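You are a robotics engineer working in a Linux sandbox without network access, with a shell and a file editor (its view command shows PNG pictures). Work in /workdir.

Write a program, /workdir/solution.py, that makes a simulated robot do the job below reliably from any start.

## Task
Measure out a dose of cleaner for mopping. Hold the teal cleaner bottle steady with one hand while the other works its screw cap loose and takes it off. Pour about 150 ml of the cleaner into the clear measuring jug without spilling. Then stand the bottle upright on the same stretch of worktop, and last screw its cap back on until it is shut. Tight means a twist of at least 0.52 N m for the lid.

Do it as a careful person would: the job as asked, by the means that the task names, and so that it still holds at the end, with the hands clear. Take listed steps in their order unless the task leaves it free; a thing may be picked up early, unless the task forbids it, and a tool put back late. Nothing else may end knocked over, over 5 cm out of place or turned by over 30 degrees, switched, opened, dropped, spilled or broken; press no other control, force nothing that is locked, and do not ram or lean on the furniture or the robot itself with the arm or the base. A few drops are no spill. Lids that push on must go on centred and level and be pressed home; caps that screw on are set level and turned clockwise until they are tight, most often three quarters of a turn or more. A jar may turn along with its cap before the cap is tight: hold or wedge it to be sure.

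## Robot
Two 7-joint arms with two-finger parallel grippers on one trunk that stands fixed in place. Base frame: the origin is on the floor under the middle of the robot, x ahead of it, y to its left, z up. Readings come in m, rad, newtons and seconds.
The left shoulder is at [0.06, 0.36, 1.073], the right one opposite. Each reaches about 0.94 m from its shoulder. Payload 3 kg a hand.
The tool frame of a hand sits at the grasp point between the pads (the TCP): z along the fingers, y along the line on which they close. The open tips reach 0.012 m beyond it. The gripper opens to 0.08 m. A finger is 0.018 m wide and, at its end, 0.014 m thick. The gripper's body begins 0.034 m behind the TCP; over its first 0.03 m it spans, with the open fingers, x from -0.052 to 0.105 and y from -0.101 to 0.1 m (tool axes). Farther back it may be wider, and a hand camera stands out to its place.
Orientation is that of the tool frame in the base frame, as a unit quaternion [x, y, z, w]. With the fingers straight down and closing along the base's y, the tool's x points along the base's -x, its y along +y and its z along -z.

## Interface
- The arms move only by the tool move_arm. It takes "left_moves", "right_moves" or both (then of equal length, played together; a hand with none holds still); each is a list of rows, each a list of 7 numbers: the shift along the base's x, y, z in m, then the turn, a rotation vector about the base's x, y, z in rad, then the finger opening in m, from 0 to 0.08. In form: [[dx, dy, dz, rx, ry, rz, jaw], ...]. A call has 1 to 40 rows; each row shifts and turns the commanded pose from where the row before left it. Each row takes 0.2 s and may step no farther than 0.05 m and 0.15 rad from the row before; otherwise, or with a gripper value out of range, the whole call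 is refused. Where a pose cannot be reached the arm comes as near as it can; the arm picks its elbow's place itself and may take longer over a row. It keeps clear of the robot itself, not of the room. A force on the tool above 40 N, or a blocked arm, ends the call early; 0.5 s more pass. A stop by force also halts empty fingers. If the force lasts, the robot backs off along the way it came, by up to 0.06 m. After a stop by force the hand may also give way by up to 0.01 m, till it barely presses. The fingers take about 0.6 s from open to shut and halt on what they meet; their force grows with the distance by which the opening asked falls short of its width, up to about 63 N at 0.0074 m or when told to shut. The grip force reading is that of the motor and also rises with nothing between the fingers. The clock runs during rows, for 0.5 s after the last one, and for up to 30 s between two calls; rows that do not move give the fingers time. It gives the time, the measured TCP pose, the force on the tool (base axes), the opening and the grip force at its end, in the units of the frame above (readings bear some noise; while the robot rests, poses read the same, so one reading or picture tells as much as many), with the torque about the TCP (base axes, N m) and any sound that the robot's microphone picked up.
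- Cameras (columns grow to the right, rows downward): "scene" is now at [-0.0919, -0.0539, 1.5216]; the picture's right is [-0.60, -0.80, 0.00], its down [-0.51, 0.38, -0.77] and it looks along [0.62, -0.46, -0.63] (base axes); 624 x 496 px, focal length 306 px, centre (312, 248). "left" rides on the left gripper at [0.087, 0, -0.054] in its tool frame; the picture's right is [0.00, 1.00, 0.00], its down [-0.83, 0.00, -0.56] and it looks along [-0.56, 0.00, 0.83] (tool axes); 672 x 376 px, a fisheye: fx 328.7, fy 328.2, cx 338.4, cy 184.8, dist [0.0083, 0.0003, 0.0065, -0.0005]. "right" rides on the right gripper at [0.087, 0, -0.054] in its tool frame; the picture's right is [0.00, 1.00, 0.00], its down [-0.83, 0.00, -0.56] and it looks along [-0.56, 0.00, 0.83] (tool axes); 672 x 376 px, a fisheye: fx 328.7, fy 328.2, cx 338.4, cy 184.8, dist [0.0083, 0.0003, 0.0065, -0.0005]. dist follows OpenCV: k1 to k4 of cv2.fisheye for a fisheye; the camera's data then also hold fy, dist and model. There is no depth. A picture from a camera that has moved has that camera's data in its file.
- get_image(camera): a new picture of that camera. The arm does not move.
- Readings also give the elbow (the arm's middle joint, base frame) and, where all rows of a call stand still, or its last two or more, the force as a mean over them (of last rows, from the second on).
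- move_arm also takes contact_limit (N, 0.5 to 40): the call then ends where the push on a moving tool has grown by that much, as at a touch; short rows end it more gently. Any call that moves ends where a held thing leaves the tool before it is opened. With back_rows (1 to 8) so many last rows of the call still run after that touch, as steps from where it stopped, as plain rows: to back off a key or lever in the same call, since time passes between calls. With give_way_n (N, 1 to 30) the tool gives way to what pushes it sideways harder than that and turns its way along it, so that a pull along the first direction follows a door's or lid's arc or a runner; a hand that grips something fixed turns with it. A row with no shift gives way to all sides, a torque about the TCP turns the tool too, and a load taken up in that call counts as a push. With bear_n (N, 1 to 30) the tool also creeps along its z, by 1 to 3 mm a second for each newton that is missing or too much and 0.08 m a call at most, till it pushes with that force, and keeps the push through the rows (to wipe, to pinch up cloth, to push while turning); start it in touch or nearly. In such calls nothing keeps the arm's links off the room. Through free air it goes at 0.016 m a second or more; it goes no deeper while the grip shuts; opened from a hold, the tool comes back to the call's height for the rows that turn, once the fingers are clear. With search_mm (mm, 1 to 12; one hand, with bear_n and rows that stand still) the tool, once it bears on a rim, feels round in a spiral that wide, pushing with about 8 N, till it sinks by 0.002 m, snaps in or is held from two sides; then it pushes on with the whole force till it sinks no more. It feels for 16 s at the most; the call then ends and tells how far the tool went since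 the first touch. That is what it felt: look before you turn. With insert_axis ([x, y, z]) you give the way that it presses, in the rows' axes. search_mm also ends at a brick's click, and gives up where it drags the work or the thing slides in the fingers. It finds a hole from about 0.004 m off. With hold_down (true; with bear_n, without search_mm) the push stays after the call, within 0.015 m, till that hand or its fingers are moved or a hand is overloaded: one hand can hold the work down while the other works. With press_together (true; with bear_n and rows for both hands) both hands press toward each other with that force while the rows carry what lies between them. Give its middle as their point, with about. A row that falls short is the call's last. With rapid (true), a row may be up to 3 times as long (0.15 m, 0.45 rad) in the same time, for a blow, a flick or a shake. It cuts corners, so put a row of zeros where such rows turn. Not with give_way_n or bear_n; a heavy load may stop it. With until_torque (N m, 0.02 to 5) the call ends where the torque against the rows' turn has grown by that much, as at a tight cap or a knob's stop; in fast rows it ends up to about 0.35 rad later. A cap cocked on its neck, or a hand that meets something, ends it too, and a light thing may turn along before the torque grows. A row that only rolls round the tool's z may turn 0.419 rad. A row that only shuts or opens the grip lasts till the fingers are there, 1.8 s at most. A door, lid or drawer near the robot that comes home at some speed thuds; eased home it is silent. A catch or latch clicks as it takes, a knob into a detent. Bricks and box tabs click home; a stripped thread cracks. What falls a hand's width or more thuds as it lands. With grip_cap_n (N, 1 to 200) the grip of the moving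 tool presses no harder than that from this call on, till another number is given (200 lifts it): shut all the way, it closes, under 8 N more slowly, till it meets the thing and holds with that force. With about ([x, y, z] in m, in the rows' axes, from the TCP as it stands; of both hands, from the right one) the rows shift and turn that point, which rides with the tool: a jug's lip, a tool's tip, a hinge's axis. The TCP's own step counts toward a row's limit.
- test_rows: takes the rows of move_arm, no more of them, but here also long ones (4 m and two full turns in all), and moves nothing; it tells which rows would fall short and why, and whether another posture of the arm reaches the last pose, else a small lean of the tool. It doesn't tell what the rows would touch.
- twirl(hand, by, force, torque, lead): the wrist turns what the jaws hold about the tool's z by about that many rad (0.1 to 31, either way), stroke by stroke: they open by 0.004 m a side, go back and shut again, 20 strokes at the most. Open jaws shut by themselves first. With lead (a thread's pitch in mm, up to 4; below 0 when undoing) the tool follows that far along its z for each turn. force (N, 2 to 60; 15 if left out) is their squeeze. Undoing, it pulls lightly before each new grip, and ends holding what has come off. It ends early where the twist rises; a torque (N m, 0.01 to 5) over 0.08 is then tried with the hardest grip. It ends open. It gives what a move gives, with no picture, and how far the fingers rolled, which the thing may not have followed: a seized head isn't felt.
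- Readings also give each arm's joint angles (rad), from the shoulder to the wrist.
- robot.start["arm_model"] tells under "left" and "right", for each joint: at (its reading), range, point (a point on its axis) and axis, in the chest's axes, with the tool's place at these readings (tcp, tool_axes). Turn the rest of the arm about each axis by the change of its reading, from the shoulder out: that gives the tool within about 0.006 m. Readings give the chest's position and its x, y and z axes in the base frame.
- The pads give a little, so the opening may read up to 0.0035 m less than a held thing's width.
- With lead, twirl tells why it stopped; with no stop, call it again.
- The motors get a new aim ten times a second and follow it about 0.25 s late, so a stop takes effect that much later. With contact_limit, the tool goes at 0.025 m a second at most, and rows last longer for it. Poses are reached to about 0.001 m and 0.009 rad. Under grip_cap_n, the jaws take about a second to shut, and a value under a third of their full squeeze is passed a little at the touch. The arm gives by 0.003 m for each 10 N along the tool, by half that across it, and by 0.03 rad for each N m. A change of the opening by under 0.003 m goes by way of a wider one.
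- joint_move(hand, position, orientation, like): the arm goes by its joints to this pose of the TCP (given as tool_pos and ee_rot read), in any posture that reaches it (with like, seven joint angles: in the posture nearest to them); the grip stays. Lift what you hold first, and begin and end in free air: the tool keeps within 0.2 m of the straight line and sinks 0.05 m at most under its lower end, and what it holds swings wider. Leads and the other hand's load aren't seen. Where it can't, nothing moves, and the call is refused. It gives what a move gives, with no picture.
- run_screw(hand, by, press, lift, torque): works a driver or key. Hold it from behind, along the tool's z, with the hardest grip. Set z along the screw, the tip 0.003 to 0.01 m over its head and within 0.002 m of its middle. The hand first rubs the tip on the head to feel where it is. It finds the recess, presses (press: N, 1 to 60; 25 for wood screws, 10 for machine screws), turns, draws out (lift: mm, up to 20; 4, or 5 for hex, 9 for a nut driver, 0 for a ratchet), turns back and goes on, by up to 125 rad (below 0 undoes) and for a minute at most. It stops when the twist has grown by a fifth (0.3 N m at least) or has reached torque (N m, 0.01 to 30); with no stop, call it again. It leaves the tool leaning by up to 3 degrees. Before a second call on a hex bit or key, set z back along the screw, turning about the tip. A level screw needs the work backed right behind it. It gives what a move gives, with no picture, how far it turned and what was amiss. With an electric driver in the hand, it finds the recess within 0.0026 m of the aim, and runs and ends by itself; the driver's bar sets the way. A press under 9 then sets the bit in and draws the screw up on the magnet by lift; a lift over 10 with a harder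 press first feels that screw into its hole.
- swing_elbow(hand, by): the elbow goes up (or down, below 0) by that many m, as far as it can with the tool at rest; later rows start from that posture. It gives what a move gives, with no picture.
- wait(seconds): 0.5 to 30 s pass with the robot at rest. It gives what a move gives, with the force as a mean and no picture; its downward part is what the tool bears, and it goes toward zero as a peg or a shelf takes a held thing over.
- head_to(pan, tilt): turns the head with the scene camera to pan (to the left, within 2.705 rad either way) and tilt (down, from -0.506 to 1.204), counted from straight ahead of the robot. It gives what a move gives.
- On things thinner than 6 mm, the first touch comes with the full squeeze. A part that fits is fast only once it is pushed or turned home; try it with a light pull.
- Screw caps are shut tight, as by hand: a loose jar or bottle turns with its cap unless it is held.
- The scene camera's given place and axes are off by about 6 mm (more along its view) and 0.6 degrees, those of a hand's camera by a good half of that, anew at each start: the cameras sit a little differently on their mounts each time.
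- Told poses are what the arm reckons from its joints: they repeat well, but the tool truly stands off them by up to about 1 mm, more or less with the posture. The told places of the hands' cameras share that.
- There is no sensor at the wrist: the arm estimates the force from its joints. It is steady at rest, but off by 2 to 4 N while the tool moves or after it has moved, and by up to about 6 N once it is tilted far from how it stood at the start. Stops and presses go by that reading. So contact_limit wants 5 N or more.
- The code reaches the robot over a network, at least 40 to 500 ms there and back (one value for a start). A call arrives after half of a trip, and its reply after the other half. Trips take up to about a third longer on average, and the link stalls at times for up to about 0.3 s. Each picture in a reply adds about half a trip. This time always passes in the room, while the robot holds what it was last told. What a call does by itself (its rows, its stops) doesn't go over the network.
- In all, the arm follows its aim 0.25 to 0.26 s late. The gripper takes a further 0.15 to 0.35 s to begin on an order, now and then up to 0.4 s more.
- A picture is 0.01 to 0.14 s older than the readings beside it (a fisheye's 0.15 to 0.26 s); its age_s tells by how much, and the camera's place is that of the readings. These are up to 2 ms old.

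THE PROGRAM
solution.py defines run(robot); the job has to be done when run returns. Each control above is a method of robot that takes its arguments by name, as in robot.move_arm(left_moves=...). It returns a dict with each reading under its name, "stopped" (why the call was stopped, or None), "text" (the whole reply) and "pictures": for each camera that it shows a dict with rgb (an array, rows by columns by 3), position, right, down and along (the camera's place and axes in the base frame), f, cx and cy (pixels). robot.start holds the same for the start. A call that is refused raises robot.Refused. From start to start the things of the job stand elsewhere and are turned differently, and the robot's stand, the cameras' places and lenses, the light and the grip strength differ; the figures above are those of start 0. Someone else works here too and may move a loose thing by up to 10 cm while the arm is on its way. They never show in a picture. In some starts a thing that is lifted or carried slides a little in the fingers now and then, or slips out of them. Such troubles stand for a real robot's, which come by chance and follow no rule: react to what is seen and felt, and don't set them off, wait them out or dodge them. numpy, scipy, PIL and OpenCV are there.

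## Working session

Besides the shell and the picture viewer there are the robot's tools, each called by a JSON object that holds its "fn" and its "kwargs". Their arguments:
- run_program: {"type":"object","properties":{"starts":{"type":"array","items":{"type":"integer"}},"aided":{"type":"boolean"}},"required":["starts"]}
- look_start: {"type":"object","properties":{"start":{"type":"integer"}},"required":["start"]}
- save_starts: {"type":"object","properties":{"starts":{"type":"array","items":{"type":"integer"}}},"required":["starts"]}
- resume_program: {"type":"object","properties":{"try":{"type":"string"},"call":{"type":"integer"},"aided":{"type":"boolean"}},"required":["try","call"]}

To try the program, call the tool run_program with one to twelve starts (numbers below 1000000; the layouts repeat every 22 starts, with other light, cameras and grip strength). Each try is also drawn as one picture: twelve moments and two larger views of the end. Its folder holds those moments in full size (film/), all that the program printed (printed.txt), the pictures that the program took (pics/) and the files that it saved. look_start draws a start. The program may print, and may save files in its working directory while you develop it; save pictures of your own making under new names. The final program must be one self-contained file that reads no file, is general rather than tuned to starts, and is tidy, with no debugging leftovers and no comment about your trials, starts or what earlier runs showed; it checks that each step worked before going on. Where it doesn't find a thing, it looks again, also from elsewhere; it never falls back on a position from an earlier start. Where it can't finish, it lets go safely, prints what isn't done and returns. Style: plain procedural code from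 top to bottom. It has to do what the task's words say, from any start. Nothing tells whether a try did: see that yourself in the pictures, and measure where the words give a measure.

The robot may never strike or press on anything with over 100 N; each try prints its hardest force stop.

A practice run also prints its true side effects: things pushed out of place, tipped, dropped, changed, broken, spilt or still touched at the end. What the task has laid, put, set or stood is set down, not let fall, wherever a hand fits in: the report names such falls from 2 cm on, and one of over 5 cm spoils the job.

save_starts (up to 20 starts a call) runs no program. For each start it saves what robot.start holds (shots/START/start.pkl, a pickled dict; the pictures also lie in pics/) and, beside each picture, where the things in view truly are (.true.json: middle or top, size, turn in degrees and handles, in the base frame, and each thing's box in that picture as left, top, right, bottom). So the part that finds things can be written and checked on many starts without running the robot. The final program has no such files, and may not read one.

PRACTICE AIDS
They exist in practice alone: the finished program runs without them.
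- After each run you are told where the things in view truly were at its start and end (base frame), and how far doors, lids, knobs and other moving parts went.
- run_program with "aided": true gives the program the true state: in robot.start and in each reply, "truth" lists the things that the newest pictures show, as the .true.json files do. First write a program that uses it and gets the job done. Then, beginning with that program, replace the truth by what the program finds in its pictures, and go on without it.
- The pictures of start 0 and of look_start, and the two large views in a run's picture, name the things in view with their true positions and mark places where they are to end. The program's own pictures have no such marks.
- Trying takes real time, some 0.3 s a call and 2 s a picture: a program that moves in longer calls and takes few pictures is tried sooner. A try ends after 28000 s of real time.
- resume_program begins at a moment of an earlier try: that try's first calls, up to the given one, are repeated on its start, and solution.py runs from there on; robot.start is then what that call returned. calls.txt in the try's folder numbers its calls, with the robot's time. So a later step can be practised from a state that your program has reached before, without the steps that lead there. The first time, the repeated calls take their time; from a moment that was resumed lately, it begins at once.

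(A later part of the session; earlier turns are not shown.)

```bash
cd /workdir; ls; ls dev; wc -l dev/p_*.py; cat dev/p_job.py
```

```text
dev
m0.png
m1.png
m2.png
m3.png
pics
runs
shots
solution.py
start0
summ.py
a1.py
a2.py
a3.py
a4.py
a5.py
base.py
build.py
e1.py
e2.py
e3.py
e4.py
e5.py
h1.py
harness.py
j1.py
j2.py
l1.py
l2.py
l3.py
l4.py
l5.py
l6.py
lib.py
mont.py
mv.py
p_job.py
p_job_v1.py
p_job_v2.py
p_plan.py
p_plan_v2.py
p_see.py
p_see_v2.py
pads.npy
slide.py
t1.py
t10.py
t11.py
t12.py
t13.py
t14.py
t2.py
t3.py
t4.py
t5.py
t6.py
t7.py
t8.py
t9.py
x1.py
x2.py
x3.py
x4.py
x5.py
x6.py
x7.py
   531 dev/p_job.py
   350 dev/p_job_v1.py
   435 dev/p_job_v2.py
   367 dev/p_plan.py
   346 dev/p_plan_v2.py
   371 dev/p_see.py
   336 dev/p_see_v2.py
  2736 total


# ---------------------------------------------------------------- moving and looking

DOSE = 150.0
FLOW = 1.2              # ml in one splash, for the square of the degrees past the start of the flow
ML_PER_DEGREE = 49.0    # what has to be poured for the flow to start a degree later
OPEN = 0.08
CAP_WIDTH, BODY_WIDTH = 0.039, 0.059        # finger gaps on the cap and on the bottle
CAP_FORCE, FULL_FORCE = 20.0, 200.0
FLATTEST, STEEPEST = 70, 90                 # tilts of the splashes, in degrees
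SLIDE_LIMITS = (0.01, 0.007, 0.12)          # along the bottle, along the fingers, and tipped (rad)
TIGHT = 1.1             # N m to which the cap is shut


class Trouble(Exception):
    """A step could not be done."""


def send(job, control, **arguments):
    """Calls the robot, keeps its readings and tells why it stopped, if it did."""
    job.now = getattr(job.robot, control)(**arguments)
    return job.now["stopped"] or ("out of reach" if "out of reach" in job.now["text"] else None)


def pose(job, hand):
    return np.array(job.now[hand + "_tool_pos"]), Rotation.from_quat(job.now[hand + "_ee_rot"]).as_matrix()


def joints(job, hand):
    return np.array(job.now[hand + "_joint angles"])


def balls_now(job, hand):
    return arm_balls(job.arms[hand], joints(job, hand))


def holds(job, hand, width):
    return abs(job.now[hand + "_finger_gap"] - width) < 0.004


def rows_through(start, poses, jaw, step, spin):
    rows = []
    for tcp, axes in poses:
        shift, by = tcp - start[0], Rotation.from_matrix(axes @ start[1].T).as_rotvec()
        count = int(np.ceil(max(np.linalg.norm(shift) / step, np.linalg.norm(by) / spin, 0.001)))
        rows += [[*(shift / count).tolist(), *(by / count).tolist(), jaw]] * count
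        start = tcp, axes
    return rows


def move(job, hand, poses, step=0.02, spin=0.1, **options):
    """Takes the hand through these poses; False if something stopped it."""
    rows = rows_through(pose(job, hand), poses, job.jaws[hand], step, spin) + [[0.0] * 6 + [job.jaws[hand]]]
    for first in range(0, len(rows), 40):
        if send(job, "move_arm", **{hand + "_moves": rows[first:first + 40]}, **options):
            return False
    return True


def shift(job, hand, by, **options):
    tcp, axes = pose(job, hand)
    return move(job, hand, [(tcp + by, axes)], **options)


def set_jaw(job, hand, opening, **options):
    job.jaws[hand] = opening
    send(job, "move_arm", **{hand + "_moves": [[0.0] * 6 + [opening]]}, **options)


def grip(job, hand, force, width):
    """Shuts the fingers and tells whether they hold something of this width."""
    set_jaw(job, hand, 0.0, grip_cap_n=force)
    return holds(job, hand, width)


def travel(job, hand, goal):
    """Takes an arm by its joints to these angles, round the other arm and the things on the worktop."""
    arm = job.arms[hand]
    for seed in range(6):
        corners = route(arm, job.room, joints(job, hand), goal, job.room["bottle"], balls_now(job, other(hand)), seed)
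        if corners is None:
            continue
        stops = np.vstack([np.linspace(a, b, 2 + int(np.abs(b - a).max() * (1.25 + seed)))[1:]
                           for a, b in zip(corners, corners[1:])])
        try:
            for q, tcp, axes in zip(stops, *chain(arm, stops)[:2]):
                if send(job, "joint_move", hand=hand, position=tcp.tolist(), like=q.tolist(),
                        orientation=Rotation.from_matrix(axes).as_quat().tolist()):
                    raise Trouble(f"the {hand} arm was stopped on its way")
            return
        except job.robot.Refused:
            continue
    raise Trouble(f"there is no free way for the {hand} arm")


def make_room(job, hand, balls):
    """Parks this arm if it is in the way of the other one's balls."""
    if clearance(job.room, balls_now(job, hand), None, balls) < 0.04:
        goal = parking(job.arms[hand], job.room, joints(job, hand), job.room["bottle"], balls)
        if goal is None:
            raise Trouble(f"no place to park the {hand} arm")
        travel(job, hand, goal)


def prepare(job, camera, pic):
    pic = develop(pic)
    if camera in HANDS:
        tcp, axes = pose(job, camera)
        pic["position"] = pic["position"] + axes @ job.mounts[camera]
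        if job.cap_in == camera:
            pic["cap"] = tcp, axes
    return pic


def look(job, *cameras):
    return [prepare(job, camera, job.robot.get_image(camera=camera)["pictures"][camera]) for camera in cameras]


def check_bottle(job, *cameras):
    """Finds the standing bottle anew and tells how far it is from where it was."""
    shape = UNCAPPED if job.cap_in else CAPPED
    last = job.room["bottle"], job.yaw
    found = find_bottle(look(job, *cameras), shape, last) or find_bottle(look(job, "scene", *HANDS), shape, last)
    if not found:
        raise Trouble("the bottle is not to be seen")
    job.room["bottle"], job.yaw = np.r_[found[0][:2], job.room["corner"][2]], found[1]
    note("bottle", job.room["bottle"], np.degrees(found[1]) % 180, np.linalg.norm(job.room["bottle"] - last[0]))
    return np.linalg.norm(job.room["bottle"] - last[0])


def jug_moved(job, pic):
    """Looks for the jug in this picture, in doubt with the head's help, and tells whether it has been moved."""
    near, wide = (job.room["jug"] + grid(*[np.arange(-far, far + 0.001, 0.005)] * 2, [0]) for far in (0.01, 0.12))
    pics = [pic]
    for least in (0.4, 0.3):
        here, (jug, best, _) = find_jug(pics, near)[1], find_jug(pics, wide)
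        note("jug", jug, here, best, np.linalg.norm(jug - job.room["jug"]))
        if here > max(least, best - 0.08):
            return False
        if len(pics) == 1:
            pics += look(job, "scene")
    if best < 0.3:
        raise Trouble("the jug is not to be seen")
    job.room["jug"] = jug
    return True


def held_pose(job):
    holder = job.plan["holder"]
    return find_held(look(job, holder)[0], *pose(job, holder), np.array([-BODY_GRIP, 0, BODY_BACK]))


def slid_badly(job):
    """Measures how the bottle has slid in the fingers and tells whether it needs a new grip."""
    if not holds(job, job.plan["holder"], BODY_WIDTH):
        return True
    found = held_pose(job)
    if found is not None and job.gripped_at is not None:
        job.slid = found - job.gripped_at
    note("slid", job.slid)
    return (np.abs(job.slid) > SLIDE_LIMITS).any()


def for_slide(job, poses):
    """Shifts the holder's poses so that the slid bottle keeps its height and, when tilted, its lip's place."""
    up, out, tip = job.slid
    rise, aside = max(0.05 * abs(tip) - up, 0), out + tip * (MOUTH - BODY_GRIP)
    return [(tcp + rise * UP - aside * min(3 * (1 - axes[2, 0]), 1) * axes[:, 2], axes) for tcp, axes in poses]


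# ---------------------------------------------------------------- the job

def begin(robot):
    start = robot.start
    arms = {hand: dict({key: np.array(value, float) for key, value in start["arm_model"][hand].items()},
                       chest=np.array(start["chest position"])) for hand in HANDS}
    job = SimpleNamespace(robot=robot, now=start, arms=arms, jaws={hand: OPEN for hand in HANDS}, mounts={},
                          plan=None, cap_in=None, lifted=False, shut=True, poured=0.0, peaks=[])
    for hand in HANDS:
        offset, score = mount_error(develop(start["pictures"][hand]), *pose(job, hand))
        job.mounts[hand] = offset * (score > 0.5)
    return job


def survey(job):
    """Finds the bottle, the worktop and the jug; if need be, with the head and the wrists turned."""
    pics = [prepare(job, camera, pic) for camera, pic in job.robot.start["pictures"].items()]
    pan, tilt = job.robot.start["head pan, tilt"]
    hands = {hand: pose(job, hand) for hand in HANDS}
    for aside in (0.0, 0.3, -0.3, 0.6, -0.6):
        if aside:
            send(job, "head_to", pan=pan + aside, tilt=tilt)
            for hand, (tcp, axes) in hands.items():
                move(job, hand, [(tcp, turn(2 * aside * UP) @ axes)], spin=0.3)
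            pics = look(job, "scene", *HANDS)
        found = find_bottle(pics, CAPPED)
        if not found:
            continue
        foot, job.yaw = found
        corner, inward, front, end = find_worktop(pics, foot)
        places = grid(np.arange(0.05, 0.75, 0.005), np.arange(0.05, 0.5, 0.005))
        places = corner + places[:, :1] * level(inward - np.pi / 2) + places[:, 1:] * level(inward)
        jug, score, rival = find_jug(pics, places[np.linalg.norm(places - foot, axis=1) > 0.08])
        note("survey", foot, job.yaw, corner, inward, jug, front, end, score, rival)
        if min(front, end) > 0.18 and score > max(0.4, rival + 0.05):
            job.room = dict(corner=corner, inward=inward, jug=jug, bottle=foot)
            return
    raise Trouble("the bottle and the jug were not found on a worktop")


def plans(job, **held):
    found = plan_job(job.arms, job.room, **held)
    if not found:
        raise Trouble("found no way to pour into the jug")
    note({k: v for k, v in found[0].items() if k not in ("joints", "over_cap", "watch")})
    return found


def in_place(job):
    return (np.linalg.norm(job.room["bottle"] - job.plan["spot"]) < 0.02
            and abs(wrap(job.plan["azimuth"] - job.yaw, np.pi)) < 0.22)


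def set_down(job, hand, height):
    """Lowers what the hand holds till the worktop takes it, by this height at most."""
    shift(job, hand, -height * UP, step=0.0012, contact_limit=11)


def fetch(job):
    """Takes the shut bottle by its cap to its spot, close over the worktop."""
    foot = job.room["bottle"]
    way = plan_fetch(job.arms, job.room, foot, job.yaw, job.plan)
    if way is None:
        raise Trouble("the bottle is out of reach")
    hand, tcps, axes = way["hand"], way["tcps"], way["axes"]
    make_room(job, other(hand), arm_balls(job.arms[hand], way["joints"]))
    travel(job, hand, way["joints"][0])
    if check_bottle(job, hand, "scene") > 0.015:
        job.plan = plans(job)[0]
        return
    cap = tcps[1] + job.room["bottle"] - foot
    if move(job, hand, [(cap - HOVER * axes[1, :, 2], axes[1])]) and move(job, hand, [(cap, axes[1])], contact_limit=8):
        if grip(job, hand, CAP_FORCE, CAP_WIDTH):
            if shift(job, hand, 0.008 * UP, step=0.004):
                move(job, hand, [(tcp + 0.008 * UP, a) for tcp, a in zip(tcps[2:-1], axes[2:-1])], step=0.012)
            if holds(job, hand, CAP_WIDTH):
                set_down(job, hand, 0.012)
            tcp, now = pose(job, hand)
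            job.room["bottle"] = np.r_[tcp[:2], foot[2]]
            job.yaw += Rotation.from_matrix(now @ axes[1].T).as_rotvec()[2]
        set_jaw(job, hand, OPEN)
    shift(job, hand, -HOVER * pose(job, hand)[1][:, 2])
    check_bottle(job, hand, "scene")


def grip_body(job):
    """Comes in on the standing bottle's narrow side and grips it; False, with the hand back, if that fails."""
    holder = job.plan["holder"]
    azimuth = np.arctan2(*pose(job, holder)[1][1::-1, 2])
    tcp, axes = hold_pose(job.room["bottle"], azimuth + wrap(job.yaw - azimuth, np.pi))
    before = [(tcp - STAND_OFF * axes[:, 2], axes)]
    if move(job, holder, before) and move(job, holder, [(tcp, axes)], contact_limit=7):
        if grip(job, holder, FULL_FORCE, BODY_WIDTH):
            job.gripped_at, job.slid = held_pose(job), np.zeros(3)
            return True
        set_jaw(job, holder, OPEN)
    move(job, holder, before)
    return False


def take_hold(job):
    """Brings the bottle to where both hands can work on it, and grips its body."""
    job.plan = plans(job)[0]
    for _ in range(10):
        if not in_place(job):
            fetch(job)
            continue
        holder, capper = job.plan["holder"], job.plan["capper"]
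        make_room(job, holder, arm_balls(job.arms[capper], job.plan["over_cap"]))
        travel(job, capper, job.plan["over_cap"])
        travel(job, holder, job.plan["joints"][0])
        check_bottle(job, capper, holder)
        if in_place(job) and grip_body(job):
            return
    raise Trouble("could not take hold of the bottle")


def unscrew(job):
    """Undoes the cap between the fingers, lifts it and notes how it stood over the bottle's mouth."""
    hand = job.plan["capper"]
    set_jaw(job, hand, job.jaws[hand], grip_cap_n=FULL_FORCE)
    for _ in range(3):
        if "come off" in str(send(job, "twirl", hand=hand, by=-16.0, force=CAP_FORCE, lead=-4.0, torque=2.0)):
            break
    else:
        raise Trouble("the cap does not come off")
    grip(job, hand, CAP_FORCE, CAP_WIDTH)
    job.cap_in, job.cap_off, job.shut = hand, pose(job, hand), False
    if not shift(job, hand, HOVER * UP, contact_limit=8) or not holds(job, hand, CAP_WIDTH):
        raise Trouble("the cap does not come off")
    job.cap_joints = joints(job, hand)
    job.neck = find_mouth(look(job, hand)[0], job.room["bottle"])
    note("neck", job.neck)
    if job.neck is None:
        raise Trouble("the bottle's mouth is not to be seen")


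def take_cap_off(job):
    hand = job.plan["capper"]
    axes = hand_axes(np.arctan2(*pose(job, hand)[1][1::-1, 0]) + np.pi, np.pi / 2, -1)
    pics = []
    for roll in (np.pi / 2, -np.pi / 2):
        steps = [(job.room["bottle"] + (CAP_GRIP + HOVER) * UP, turn(part * roll * UP) @ axes) for part in (0, 1)]
        move(job, hand, steps, spin=0.3)
        pics += look(job, hand)
    foot = find_top(pics, CAPPED, job.room["bottle"], job.yaw)
    note("top", foot)
    if foot is None:
        raise Trouble("the cap is not to be seen")
    job.room["bottle"] = np.r_[foot[:2], job.room["bottle"][2]]
    move(job, hand, [(foot + (CAP_GRIP + HOVER) * UP, axes)], spin=0.3)
    if not move(job, hand, [(foot + CAP_GRIP * UP, axes)], contact_limit=8):
        raise Trouble("the hand met something on its way to the cap")
    unscrew(job)


def tilted(job, tilt):
    """The holding hand's pose for this tilt of the bottle over the jug."""
    tcp, upright = hold_pose(np.zeros(3), job.plan["heading"] + job.plan["roll"] * np.pi / 2)
    foot, tip = pour_pose(job.room["jug"], job.plan["heading"], tilt)
    return foot + tip @ tcp, tip @ upright


def prepare_pour(job):
    """Brings the watching hand into place, for a way to pour that the robot says it can follow."""
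    holder, capper = job.plan["holder"], job.plan["capper"]
    azimuth = np.arctan2(*pose(job, holder)[1][1::-1, 2])
    for _ in range(4):
        for plan in plans(job, holders=[holder], held=(joints(job, holder), azimuth)):
            job.plan = plan
            travel(job, capper, plan["watch"])
            if jug_moved(job, look(job, capper)[0]):
                break
            stands = carry_way(job.room, plan["spot"], azimuth, plan["heading"], plan["roll"])
            job.way = [hold_pose(*stand) for stand in stands] + [tilted(job, tilt) for tilt in range(5, 56, 5)]
            pouring = [tilted(job, tilt) for tilt in range(60, STEEPEST + 1, 5)]
            rows = rows_through(pose(job, holder), job.way + pouring, 0.0, 1.0, 1.0)
            if "fall short" not in job.robot.test_rows(**{holder + "_moves": rows})["text"]:
                return
    raise Trouble("found no way to pour into the jug")


def carry(job, poses):
    return move(job, job.plan["holder"], for_slide(job, poses), step=0.015, spin=0.06)


def carry_to_jug(job):
    """Carries the open bottle low over the worktop, with an eye on it and the jug; False if it doesn't get there."""
    job.lifted = True
    for stage in (job.way[:3], job.way[3:6], job.way[6:]):
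        if not carry(job, stage) or slid_badly(job) or jug_moved(job, look(job, job.plan["capper"])[0]):
            return False
    return True


def next_peak(job):
    """The tilt for the next splash, from the start of the flow that explains what the splashes so far gave."""
    if not job.peaks:
        return FLATTEST
    onsets = np.arange(50, STEEPEST, 0.02)
    total = np.zeros(len(onsets))
    for peak in job.peaks:
        total += FLOW * np.clip(peak - onsets - total / ML_PER_DEGREE, 0, None) ** 2
    wanted = min(45, 0.7 * (DOSE - job.poured) + 5)
    onset = onsets[np.abs(total - job.poured).argmin()] + job.poured / ML_PER_DEGREE
    return min(onset + np.sqrt(wanted / FLOW), job.peaks[-1] + 2.5)


def splash(job, peak):
    """Tips the bottle to this tilt for a second, and back to where nothing flows; False if it is stopped."""
    holder = job.plan["holder"]
    tilts = [*np.linspace(55, peak, 10), *[peak] * 5, *np.linspace(peak, 55, 11)[1:], *[55] * 4]
    way = for_slide(job, [tilted(job, tilt) for tilt in tilts])
    if send(job, "move_arm", **{holder + "_moves": rows_through(pose(job, holder), way, 0.0, 0.05, 0.15)}):
        move(job, holder, way[:1], step=0.03, spin=0.14)
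        return False
    job.peaks.append(peak)
    return True


def pour(job):
    """Pours in ever smaller splashes and reads the level after each, till the dose is in or something is amiss."""
    while not dosed(job):
        peak = next_peak(job)
        if peak > STEEPEST:
            raise Trouble("the jug does not fill")
        smooth = splash(job, peak)
        pic = look(job, job.plan["capper"])[0]
        moved = jug_moved(job, pic)
        job.poured = find_liquid(pic, job.room["jug"])
        note("POUR", peak, job.poured)
        if slid_badly(job) or moved or not smooth:
            return


def dosed(job):
    return job.poured > DOSE - 5


def stand_bottle(job):
    """Takes the bottle back the way it came, lets it stand and holds it anew; also if it is lost on the way."""
    holder = job.plan["holder"]
    for _ in range(4):
        if not job.lifted:
            return
        at, turned = pose(job, holder)
        nearest = np.argmin([np.linalg.norm(tcp - at) + np.linalg.norm(axes - turned) for tcp, axes in job.way])
        for stage in (job.way[nearest:4:-1], job.way[min(nearest, 5)::-1]):
            arrived = holds(job, holder, BODY_WIDTH) and carry(job, stage)
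            slid_badly(job)
        if holds(job, holder, BODY_WIDTH):
            if not arrived:
                continue
            set_down(job, holder, pose(job, holder)[0][2] - job.way[0][0][2] + LIFT + min(job.slid[0], 0) + 0.004)
        set_jaw(job, holder, OPEN)
        tcp, axes = pose(job, holder)
        job.lifted, job.yaw = False, np.arctan2(*axes[1::-1, 2])
        job.room["bottle"] = np.r_[(tcp + BODY_BACK * axes[:, 2])[:2], job.room["corner"][2]]
        send(job, "wait", seconds=1.0)
        shift(job, holder, -STAND_OFF * axes[:, 2])
        if not any(check_bottle(job, holder) < 0.15 and grip_body(job) for _ in range(3)):
            raise Trouble("could not take hold of the bottle again")
        job.lifted = not arrived
    if job.lifted:
        raise Trouble("the bottle could not be brought back")


def measure_out(job):
    for _ in range(5):
        prepare_pour(job)
        if carry_to_jug(job):
            pour(job)
        stand_bottle(job)
        if dosed(job):
            return
    raise Trouble("the pour was cut short again and again")


def screw_cap_on(job):
    """Sets the cap level on the neck and turns it till it is tight; undoes it again if it binds too soon."""
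    hand = job.cap_in
    if hand is None:
        return
    travel(job, hand, job.cap_joints)
    for _ in range(3):
        tcp, axes = job.cap_off
        move(job, hand, [(tcp + HOVER * UP, axes)])
        neck = find_mouth(look(job, hand)[0], job.room["bottle"])
        note("neck", neck)
        if neck is None:
            raise Trouble("the bottle's mouth is not to be seen")
        job.room["bottle"] = neck
        tcp = tcp + neck - job.neck
        move(job, hand, [(tcp + 0.012 * UP, axes)])
        move(job, hand, [(tcp - 0.006 * UP, axes)], step=0.001, contact_limit=12)
        set_jaw(job, hand, 0.0, grip_cap_n=FULL_FORCE)
        why = send(job, "twirl", hand=hand, by=10.0, force=CAP_FORCE, lead=4.0, torque=TIGHT)
        job.jaws[hand], job.cap_in = job.now[hand + "_finger_gap"], None
        if "torque asked" in str(why) and float(job.now["fingers rolled"]) > 3.0:
            job.shut = True
            return
        unscrew(job)
    raise Trouble("the cap does not go on tight")


def put_cap_down(job):
    """Sets a cap that can't go back on its bottle down on a free part of the worktop."""
    hand, room = job.cap_in, job.room
    places = grid(np.arange(0.1, 0.7, 0.04), [0.08, 0.16])
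    tcp = room["corner"] + places @ [level(room["inward"] - np.pi / 2), level(room["inward"])] + 0.05 * UP
    axes = hand_axes(from_shoulder(job.arms[hand], tcp), np.pi / 2, -1)
    ways = best_ways(job.arms[hand], room, tcp[:, None], axes[:, None], np.zeros(len(tcp)), room["bottle"],
                     balls_now(job, other(hand)))
    if not ways:
        raise Trouble("there is no place for the cap")
    travel(job, hand, ways[0][2][0])
    set_down(job, hand, 0.04)
    job.cap_in = None


def let_go(job):
    """Takes both hands off the bottle, once it stands, and makes sure that it does."""
    if job.plan is None or job.lifted:
        return
    holder, capper = job.plan["holder"], job.plan["capper"]
    if job.cap_in and holds(job, capper, CAP_WIDTH):
        put_cap_down(job)
    set_jaw(job, capper, OPEN)
    shift(job, capper, 0.07 * UP, contact_limit=8)
    set_jaw(job, holder, OPEN)
    shift(job, holder, -0.09 * pose(job, holder)[1][:, 2], contact_limit=8)
    check_bottle(job, capper, holder)


def attempt(job, *steps):
    """Does these steps in order, up to one that fails, and tells whether all were done."""
    try:
        for step in steps:
            step(job)
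    except (Trouble, job.robot.Refused) as why:
        print(f"Could not {step.__name__.replace('_', ' ')}: {why}.")
        return False
    return True


def run(robot):
    job = begin(robot)
    clear = True
    if attempt(job, survey):
        for _ in range(2):
            attempt(job, take_hold, take_cap_off, measure_out)
            attempt(job, stand_bottle, screw_cap_on)
            clear = attempt(job, let_go) and not job.lifted
            if dosed(job) or not (clear and job.shut):
                break
    print(f"The jug holds about {job.poured:.0f} ml of cleaner.")
    for done, lack in ((dosed(job), "the dose is not measured out"), (job.shut, "the cap is not on tight"),
                       (clear, "the bottle is not seen to stand free on the worktop")):
        if not done:
            print(f"Not done: {lack}.")
```

```bash
cd /workdir; cat dev/p_see.py
```

```text
from types import SimpleNamespace

import cv2
import numpy as np
from scipy.optimize import least_squares
from scipy.spatial.transform import Rotation

UP = np.array([0.0, 0.0, 1.0])
HANDS = ("left", "right")

# Shapes, as rows of: height, half width, half thickness, squareness of the section.
BODY = [(0.0, 0.047, 0.028, 2.8), (0.008, 0.0493, 0.03, 2.8), (0.148, 0.0493, 0.03, 2.8),
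        (0.162, 0.048, 0.0293, 2.7), (0.178, 0.04, 0.0236, 2.7), (0.194, 0.0304, 0.022, 2.4),
        (0.206, 0.0235, 0.0213, 2.2), (0.216, 0.018, 0.018, 2.0), (0.2265, 0.017, 0.017, 2.0)]
CAPPED = np.array(BODY + [(0.2275, 0.0193, 0.0193, 2.0), (0.2505, 0.0193, 0.0193, 2.0)])
UNCAPPED = np.array(BODY + [(0.2335, 0.0163, 0.0163, 2.0)])
JUG_HEIGHT, JUG_FOOT, FLARE = 0.145, 0.05, 0.067      # the jug is a cone whose radius grows by FLARE
JUG_FLOOR, LIQUID_RADIUS = 0.002, 0.0477            # its floor inside
# Outline of an open finger pad as its hand camera sees it (mm, across and down).
PAD = np.array([(49.6, -13.3), (39.2, -13.0), (36.6, -8.2), (36.1, -2.0), (38.4, 7.6),
                (45.9, 7.8), (53.9, -1.0)]) / 1000


def turn(vector):
    return Rotation.from_rotvec(vector).as_matrix()


def level(angle):
    """Level unit vectors at these azimuths."""
    return np.stack([np.cos(angle), np.sin(angle), np.zeros_like(angle)], -1)


def grid(*axes):
    return np.stack(np.meshgrid(*axes, indexing="ij"), -1).reshape(-1, len(axes))


# ---------------------------------------------------------------- pictures

def lens(pic, angle):
    """How much the fisheye stretches this angle off its axis."""
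    return 1 + sum(k * angle ** (2 * i + 2) for i, k in enumerate(pic["dist"]))


def project(pic, points):
    d = points - pic["position"]
    x, y, z = d @ pic["right"], d @ pic["down"], d @ pic["along"]
    if pic.get("model") == "fisheye":
        r = np.hypot(x, y) + 1e-9
        angle = np.minimum(np.arctan2(r, z), 1.5)
        scale = angle * lens(pic, angle) / r
    else:
        scale = 1 / np.maximum(z, 1e-3)
    return np.stack([pic["cx"] + pic["f"] * x * scale,
                     pic["cy"] + pic.get("fy", pic["f"]) * y * scale], -1)


def rays(pic, pixels):
    x = (pixels[..., 0] - pic["cx"]) / pic["f"]
    y = (pixels[..., 1] - pic["cy"]) / pic.get("fy", pic["f"])
    z = np.ones_like(x)
    if pic.get("model") == "fisheye":
        r = angle = np.hypot(x, y) + 1e-9
        for _ in range(5):
            angle = r / lens(pic, angle)
        z = r / np.tan(angle)
    d = np.stack([x, y, z], -1) @ np.array([pic["right"], pic["down"], pic["along"]])
    return d / np.linalg.norm(d, axis=-1, keepdims=True)


def develop(pic):
    """Adds white-balanced colours and log brightness to a picture."""
    rgb = cv2.GaussianBlur(pic["rgb"].astype(np.float32), (0, 0), 0.7)
    grey = rgb.mean(-1)
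    white = np.median(rgb[grey > np.percentile(grey, 60)], axis=0)
    colour = rgb / white
    return dict(pic, colour=colour, bright=np.log(colour.mean(-1) + 0.03))


def sample(pic, image, points):
    """The image's values where these points appear; NaN outside of the picture."""
    uv = project(pic, points).astype(np.float32)
    flat = uv.reshape(-1, uv.shape[-2], 2)
    parts = [cv2.remap(image, flat[i:i + 30000], None, cv2.INTER_LINEAR, borderValue=(np.nan,) * 4)
             for i in range(0, len(flat), 30000)]
    return np.concatenate(parts).reshape(uv.shape[:-1] + image.shape[2:])


def darker(pic, inner, outer, most):
    """By how much the inner points look darker than the outer ones, up to a limit."""
    step = sample(pic, pic["bright"], outer) - sample(pic, pic["bright"], inner)
    return np.clip(np.nan_to_num(step), -most, most)


def climb(score, best, steps):
    """Refines a maximum of score on ever finer grids."""
    around = grid(*[np.arange(-2, 3)] * len(best))
    for step in steps:
        tries = best + around * step
        scores = score(tries)
        best = tries[scores.argmax()]
    return best, scores.max()


def mount_error(pic, tcp, axes):
    """How far a hand camera sits off its told place (tool axes), from the open pads in its view."""
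    edge = np.roll(PAD, -1, 0) - PAD
    line = (PAD + np.linspace(0.15, 0.85, 5)[:, None, None] * edge).reshape(-1, 2)
    out = np.tile(edge[:, ::-1] * [-1, 1] / np.linalg.norm(edge, axis=1)[:, None], (5, 1))
    plane = np.array([(0, 1, 0), (-0.527, 0, -0.85)])
    inner, outer = [np.vstack([p, p * [-1, 1]]) @ plane for p in (line - 7e-4 * out, line + 7e-4 * out)]

    def score(shifts):
        seen = [tcp + (p - shifts[:, None]) @ axes.T for p in (inner, outer)]
        return np.tanh(darker(pic, *seen, 3.0) / 0.8).mean(-1)

    shifts = grid(*[np.arange(-0.012, 0.0121, 0.001)] * 3)
    return climb(score, shifts[score(shifts).argmax()], (5e-4, 2e-4, 1e-4))


# ---------------------------------------------------------------- fitting shapes to outlines

def teal(pic):
    """Mask of what has the colour of the bottle and its cap, with their pale edges, closed across the label."""
    red, green, blue = np.moveaxis(cv2.GaussianBlur(pic["colour"], (0, 0), 0.8) + 0.03, -1, 0)
    depth = np.sqrt(green * blue) / red * (blue > 0.8 * green) * (blue < 1.35 * green)
    core, pale = (cv2.medianBlur((depth > least).astype(np.uint8), 3) for least in (1.4, 1.1))
    for _ in range(30):
        core = cv2.dilate(core, np.ones((3, 3))) & pale
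    inner = cv2.erode(core, np.ones((3, 3))) | (depth > 1.4) & core
    tint = (green + blue) / 2 - red
    near = cv2.dilate(tint * inner, np.ones((5, 5)))
    mask = ((tint > 0.4 * near) & (near > 0)).astype(np.uint8) | inner
    return cv2.morphologyEx(mask, cv2.MORPH_CLOSE, cv2.getStructuringElement(cv2.MORPH_ELLIPSE, (15, 15)))


def blobs(mask, least):
    """Outlines of the patches of a mask, the largest first."""
    found = cv2.findContours(mask, cv2.RETR_EXTERNAL, cv2.CHAIN_APPROX_NONE)[0]
    found = sorted(found, key=cv2.contourArea, reverse=True)
    return [c[:, 0].astype(float) for c in found if cv2.contourArea(c) > least]


def outline_rays(pic, outline, count=150):
    """Rays that graze a thing: through its outline, save where the picture cuts it."""
    along = np.roll(outline, -2, 0) - np.roll(outline, 2, 0)
    outline = outline + 0.45 * along[:, ::-1] * [-1, 1] / (np.linalg.norm(along, axis=1)[:, None] + 1e-6)
    height, width = pic["bright"].shape
    outline = outline[((outline > 2) & (outline < [width - 3, height - 3])).all(1)]
    return pic["position"], rays(pic, outline[::max(1, len(outline) // count)])


def miss(view, shape, foot, axes):
    """How far each ray passes outside of a shape; below zero where it goes through."""
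    eye, way = (view[0] - foot) @ axes, view[1] @ axes
    top = shape[-1, 0]

    def distance(t):
        x, y, z = np.moveaxis(eye + t[..., None] * way[:, None], -1, 0)
        a, b, n = (np.interp(z, shape[:, 0], shape[:, k]) for k in (1, 2, 3))
        side = np.hypot(x, y) * (1 - (np.abs(x / a) ** n + np.abs(y / b) ** n + 1e-12) ** (-1 / n))
        return np.maximum(side, np.abs(z - top / 2) - top / 2)

    middle = way @ (top / 2 * UP - eye)
    for span in (top / 2 + shape[:, 1].max(), 0.012):
        t = middle[:, None] + np.linspace(-span, span, 31)
        d = distance(t)
        middle = t[np.arange(len(t)), d.argmin(1)]
    return d.min(1)


def fit(misses, guess, slack):
    """The numbers near guess that make the rays graze, and the share of rays that then do."""
    guess = np.array(guess, float)
    best = guess
    for scale in (0.008, 0.0015):
        def residual(x):
            m = misses(x) / scale
            return np.r_[np.sign(m) * np.sqrt(np.log1p(m * m)), (x - guess) / slack]
        best = least_squares(residual, best, x_scale=slack, diff_step=None, max_nfev=25, xtol=1e-5, ftol=1e-4).x
    return best, np.mean(np.abs(misses(best)) < 0.003)


def meet(lines):
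    """The point nearest to these lines (eye, direction), and its greatest distance from them."""
    across = [np.eye(3) - np.outer(way, way) for _, way in lines]
    point = np.linalg.solve(sum(across) + 1e-9 * np.eye(3), sum(m @ eye for m, (eye, _) in zip(across, lines)))
    return point, max(np.linalg.norm(m @ (point - eye)) for m, (eye, _) in zip(across, lines))


def bottle_outline(pic):
    """Outline of the largest teal patch of a picture, or None. A cap in the camera's hand is left out."""
    mask = teal(pic)
    if "cap" in pic:
        ring = 0.023 * level(np.linspace(0, 2 * np.pi, 24))
        points = pic["cap"][0] + np.vstack([ring - 0.012 * UP, ring + 0.019 * UP]) @ pic["cap"][1].T
        cv2.fillConvexPoly(mask, cv2.convexHull(project(pic, points).astype(np.int32)), 0)
    return next(iter(blobs(mask, 500)), None)


def find_bottle(pics, shape, last=None):
    """Foot and yaw of the standing bottle, or None. Without its last foot and yaw, it takes two pictures."""
    seen = [(pic, outline) for pic in pics for outline in [bottle_outline(pic)] if outline is not None]
    if len(seen) < (1 if last else 2):
        return None
    lines = [(pic["position"], rays(pic, outline.mean(0))) for pic, outline in seen]
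    views = [outline_rays(pic, outline) for pic, outline in seen]
    weights = [1.0 if pic.get("model") == "fisheye" else 0.3 for pic, _ in seen]
    feet = [meet(lines)[0] - 0.12 * UP] if len(seen) > 1 else []
    guesses = []
    if last:
        eye, way = lines[0]
        feet += [eye + way * (last[0][2] + height - eye[2]) / min(way[2], -0.2) for height in (0.11, 0.19)]
        feet = [np.r_[foot[:2], last[0][2]] for foot in feet]
        guesses = [[*last[0], last[1]]]
    guesses += [[*foot, yaw] for foot in feet for yaw in (0.0, 1.05, 2.1)]

    def misses(x):
        return np.concatenate([w * miss(v, shape, x[:3], turn(x[3] * UP)) for v, w in zip(views, weights)])

    best, share = None, 0.45
    for guess in guesses:
        found = fit(misses, guess, np.array([0.05, 0.05, 0.0005 if last else 0.05, 2.0]))
        if found[1] > share:
            best, share = found
        if last and share > 0.7:
            break
    return None if best is None else (best[:3], best[3])


def find_top(pics, shape, foot, yaw):
    """Foot of the bottle as the outline of its top alone tells it, in pictures from close by."""
    views = []
    for pic in pics:
        outline = bottle_outline(pic)
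        if outline is None:
            return None
        eye, ways = outline_rays(pic, outline, 500)
        near = np.linalg.norm(np.cross(ways, foot + 0.245 * UP - eye), axis=1) < 0.027
        if near.sum() < 30:
            return None
        views.append((eye, ways[near]))

    def misses(x):
        return 3 * np.concatenate([miss(view, shape, x, turn(yaw * UP)) for view in views])

    best, share = fit(misses, foot, np.array([0.01, 0.01, 0.003 if len(pics) > 1 else 0.0001]))
    return best if share > 0.5 else None


def find_held(pic, tcp, axes, foot):
    """How far the bottle between the fingers is up, out and tipped from this foot (tool axes), or None."""
    outline = bottle_outline(pic)
    if outline is None:
        return None
    view = outline_rays(pic, outline[outline[:, 1] < 0.72 * pic["bright"].shape[0]])
    upright = np.array([(0, 0, 1), (0, -1, 0), (1, 0, 0)])

    def misses(x):
        turned = axes @ turn([x[4], -x[2], x[5]])
        return 3 * miss(view, UNCAPPED, tcp + axes @ [x[0], x[3], x[1]] + turned @ foot, turned @ upright)

    fits = [fit(misses, np.r_[up, np.zeros(5)], np.array([0.03, 0.01, 0.2, 0.002, 0.05, 0.02])) for up in (0.0, -0.02)]
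    best = min(fits, key=lambda found: np.abs(misses(found[0])).mean())
    return best[0][:3] if best[1] > 0.6 else None


def find_mouth(pic, foot):
    """Foot of the open bottle as the dark ring of its mouth tells it, or None."""
    height, radius = UNCAPPED[-1, :2]
    ring = level(np.linspace(0, 2 * np.pi, 40, endpoint=False))

    def score(spots):
        middle = np.c_[spots, np.full(len(spots), foot[2] + height)][:, None]
        return np.tanh(darker(pic, middle + (radius - 8e-4) * ring, middle + (radius + 8e-4) * ring, 3.0) / 0.6).mean(-1)

    spots = foot[:2] + grid(*[np.arange(-0.025, 0.0251, 0.001)] * 2)
    best, top = climb(score, spots[score(spots).argmax()], (4e-4, 1e-4))
    return np.r_[best, foot[2]] if top > 0.4 else None


# ---------------------------------------------------------------- worktop and jug

def find_worktop(pics, foot):
    """Front left corner of the worktop under foot and the azimuth from its front to its back."""
    length = np.arange(-0.5, 1.0, 0.02)[:, None]

    def front(tries):
        inward, right = level(tries[:, :1]), level(tries[:, :1] - np.pi / 2)
        line = foot - tries[:, 1, None, None] * inward + length * right
        return sum(darker(p, edge - 0.005 * inward, edge + 0.005 * inward, 0.2).mean(-1)
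                   for p in pics for edge in (line, line - 0.03 * UP))

    tries = grid(np.arange(-1.2, 1.2, 0.012), np.arange(0.015, 0.45, 0.005))
    (angle, depth), front_score = climb(front, tries[front(tries).argmax()], (0.002, 0.001))
    inward, left = level(angle), level(angle + np.pi / 2)
    corners = foot - depth * inward + np.arange(0.02, 0.75, 0.003)[:, None] * left
    line = corners[:, None] + np.arange(0.02, 0.55, 0.01)[:, None] * inward
    ends = sum(darker(p, line + 0.008 * left, line - 0.008 * left, 0.2).mean(-1) for p in pics)
    return corners[ends.argmax()], angle, front_score, ends.max()


def cone_edges(pic, feet, radius, heights, pixels):
    """Points just inside and just outside the outline of flaring cones: foot, far rim and flanks."""
    to_eye = pic["position"] - feet
    facing = np.arctan2(to_eye[:, 1], to_eye[:, 0])[:, None]
    graze = np.arccos(np.clip((radius + FLARE * to_eye[:, 2]) / np.hypot(*to_eye[:, :2].T), 0, 0.95))[:, None]
    arc, rise = np.linspace(-1, 1, 16), np.linspace(0.05, 0.9, 12)
    out = level(facing + np.hstack([graze * arc, np.pi + (np.pi - graze) * arc, graze + 0 * rise, -graze + 0 * rise]))
    height = np.r_[0 * arc, 1 + 0 * arc, rise, rise][:, None] * np.reshape(heights, (-1, 1, 1))
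    points = feet[:, None] + (radius + FLARE * height) * out + height * UP
    sight = points - pic["position"]
    normal = np.cross(sight, np.cross(UP, out))
    normal[:, 32:] = out[:, 32:]
    normal *= np.sign(np.sum(normal * (points - points.mean(1, keepdims=True)), -1, keepdims=True))
    step = normal * (np.linalg.norm(sight, axis=-1) / np.linalg.norm(normal, axis=-1))[..., None] * pixels / pic["f"]
    return points - step, points + step


def find_jug(pics, places):
    """Of these places, the one where the faint outline of the jug shows best, and how well."""
    def score(spots):
        feet = np.c_[spots, np.full(len(spots), places[0, 2])]
        contrasts = [darker(pic, *cone_edges(pic, feet, JUG_FOOT, JUG_HEIGHT, 2.0), 1.0) for pic in pics]
        return np.mean([np.clip(c / 0.06, -1, 1) * (np.abs(c) < 0.4) for c in contrasts], (0, 2))

    scores = score(places[:, :2])
    best, top = climb(score, places[scores.argmax(), :2], (0.002, 0.0007))
    rival = scores[np.linalg.norm(places[:, :2] - best, axis=1) > 0.04].max(initial=0)
    return np.r_[best, places[0, 2]], top, rival


def liquid_depth(pic, floor, depth):
    """Refines the liquid's depth by the places where its outline is steepest."""
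    best, share = np.r_[floor, depth], np.linspace(0, 1, 33)[:, None]
    for _ in range(3):
        inner, outer = (edge[0] for edge in cone_edges(pic, best[None, :3], LIQUID_RADIUS, best[3], 4.0))
        red = sample(pic, pic["colour"], inner + share[..., None] * (outer - inner))[..., 0]
        steep = np.clip(np.nan_to_num(np.diff(red, axis=0)), 1e-4, None) ** 3
        begin, across = project(pic, inner), project(pic, outer) - project(pic, inner)
        edge = begin + across * ((steep * (share[1:] + share[:-1]) / 2).sum(0) / steep.sum(0))[:, None]

        def residual(x):
            outline = project(pic, cone_edges(pic, x[None, :3], LIQUID_RADIUS, x[3], 0.0)[0][0])
            return np.sum((outline - edge) * across, 1) / np.linalg.norm(across, axis=1) * np.r_[[1.0] * 32, [0.5] * 24]

        best = least_squares(residual, best, loss="soft_l1", f_scale=0.4, x_scale=0.001).x
    return best[3]


def find_liquid(pic, jug):
    """Millilitres in the jug: from the outline of the dark liquid, or from the size of a first blue puddle."""
    red, _, blue = np.moveaxis(pic["colour"], -1, 0)
    tint, floor, sight = 2 * blue - 3 * red, jug + JUG_FLOOR * UP, jug - pic["position"]
    facing = np.arctan2(sight[1], sight[0])
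    frame = np.array([level(facing), level(facing + np.pi / 2), 3 * sight / np.linalg.norm(sight)])

    def edges(tries):
        inner, outer = cone_edges(pic, floor + tries[:, :3] @ frame, LIQUID_RADIUS, np.abs(tries[:, 3]), 1.2)
        return np.clip(np.nan_to_num(sample(pic, tint, inner) - sample(pic, tint, outer)), -1, 1)

    def score(tries):
        return edges(tries) @ np.r_[[1.0] * 32, [0.25] * 24]

    tries = grid(np.arange(-0.02, 0.0201, 0.002), np.arange(-0.012, 0.0121, 0.002), [0], np.arange(0, 0.06, 0.0015))
    best, _ = climb(score, tries[score(tries).argmax()], (0.001, 0.001, 5e-4))
    if abs(best[3]) > 0.004 and np.mean(edges(best[None]) > 0.15) > 0.7:
        depth = liquid_depth(pic, floor + best[:3] @ frame, abs(best[3]))
        return 1e6 * np.pi * depth * (LIQUID_RADIUS + FLARE * depth / 2) ** 2
    spots = grid(*[np.linspace(-1, 1, 41)] * 2, [0])
    spots = floor + 0.055 * spots[np.linalg.norm(spots, axis=1) < 1]
    return 27 * np.mean(sample(pic, blue - 1.3 * red, spots) > 0.03)
```

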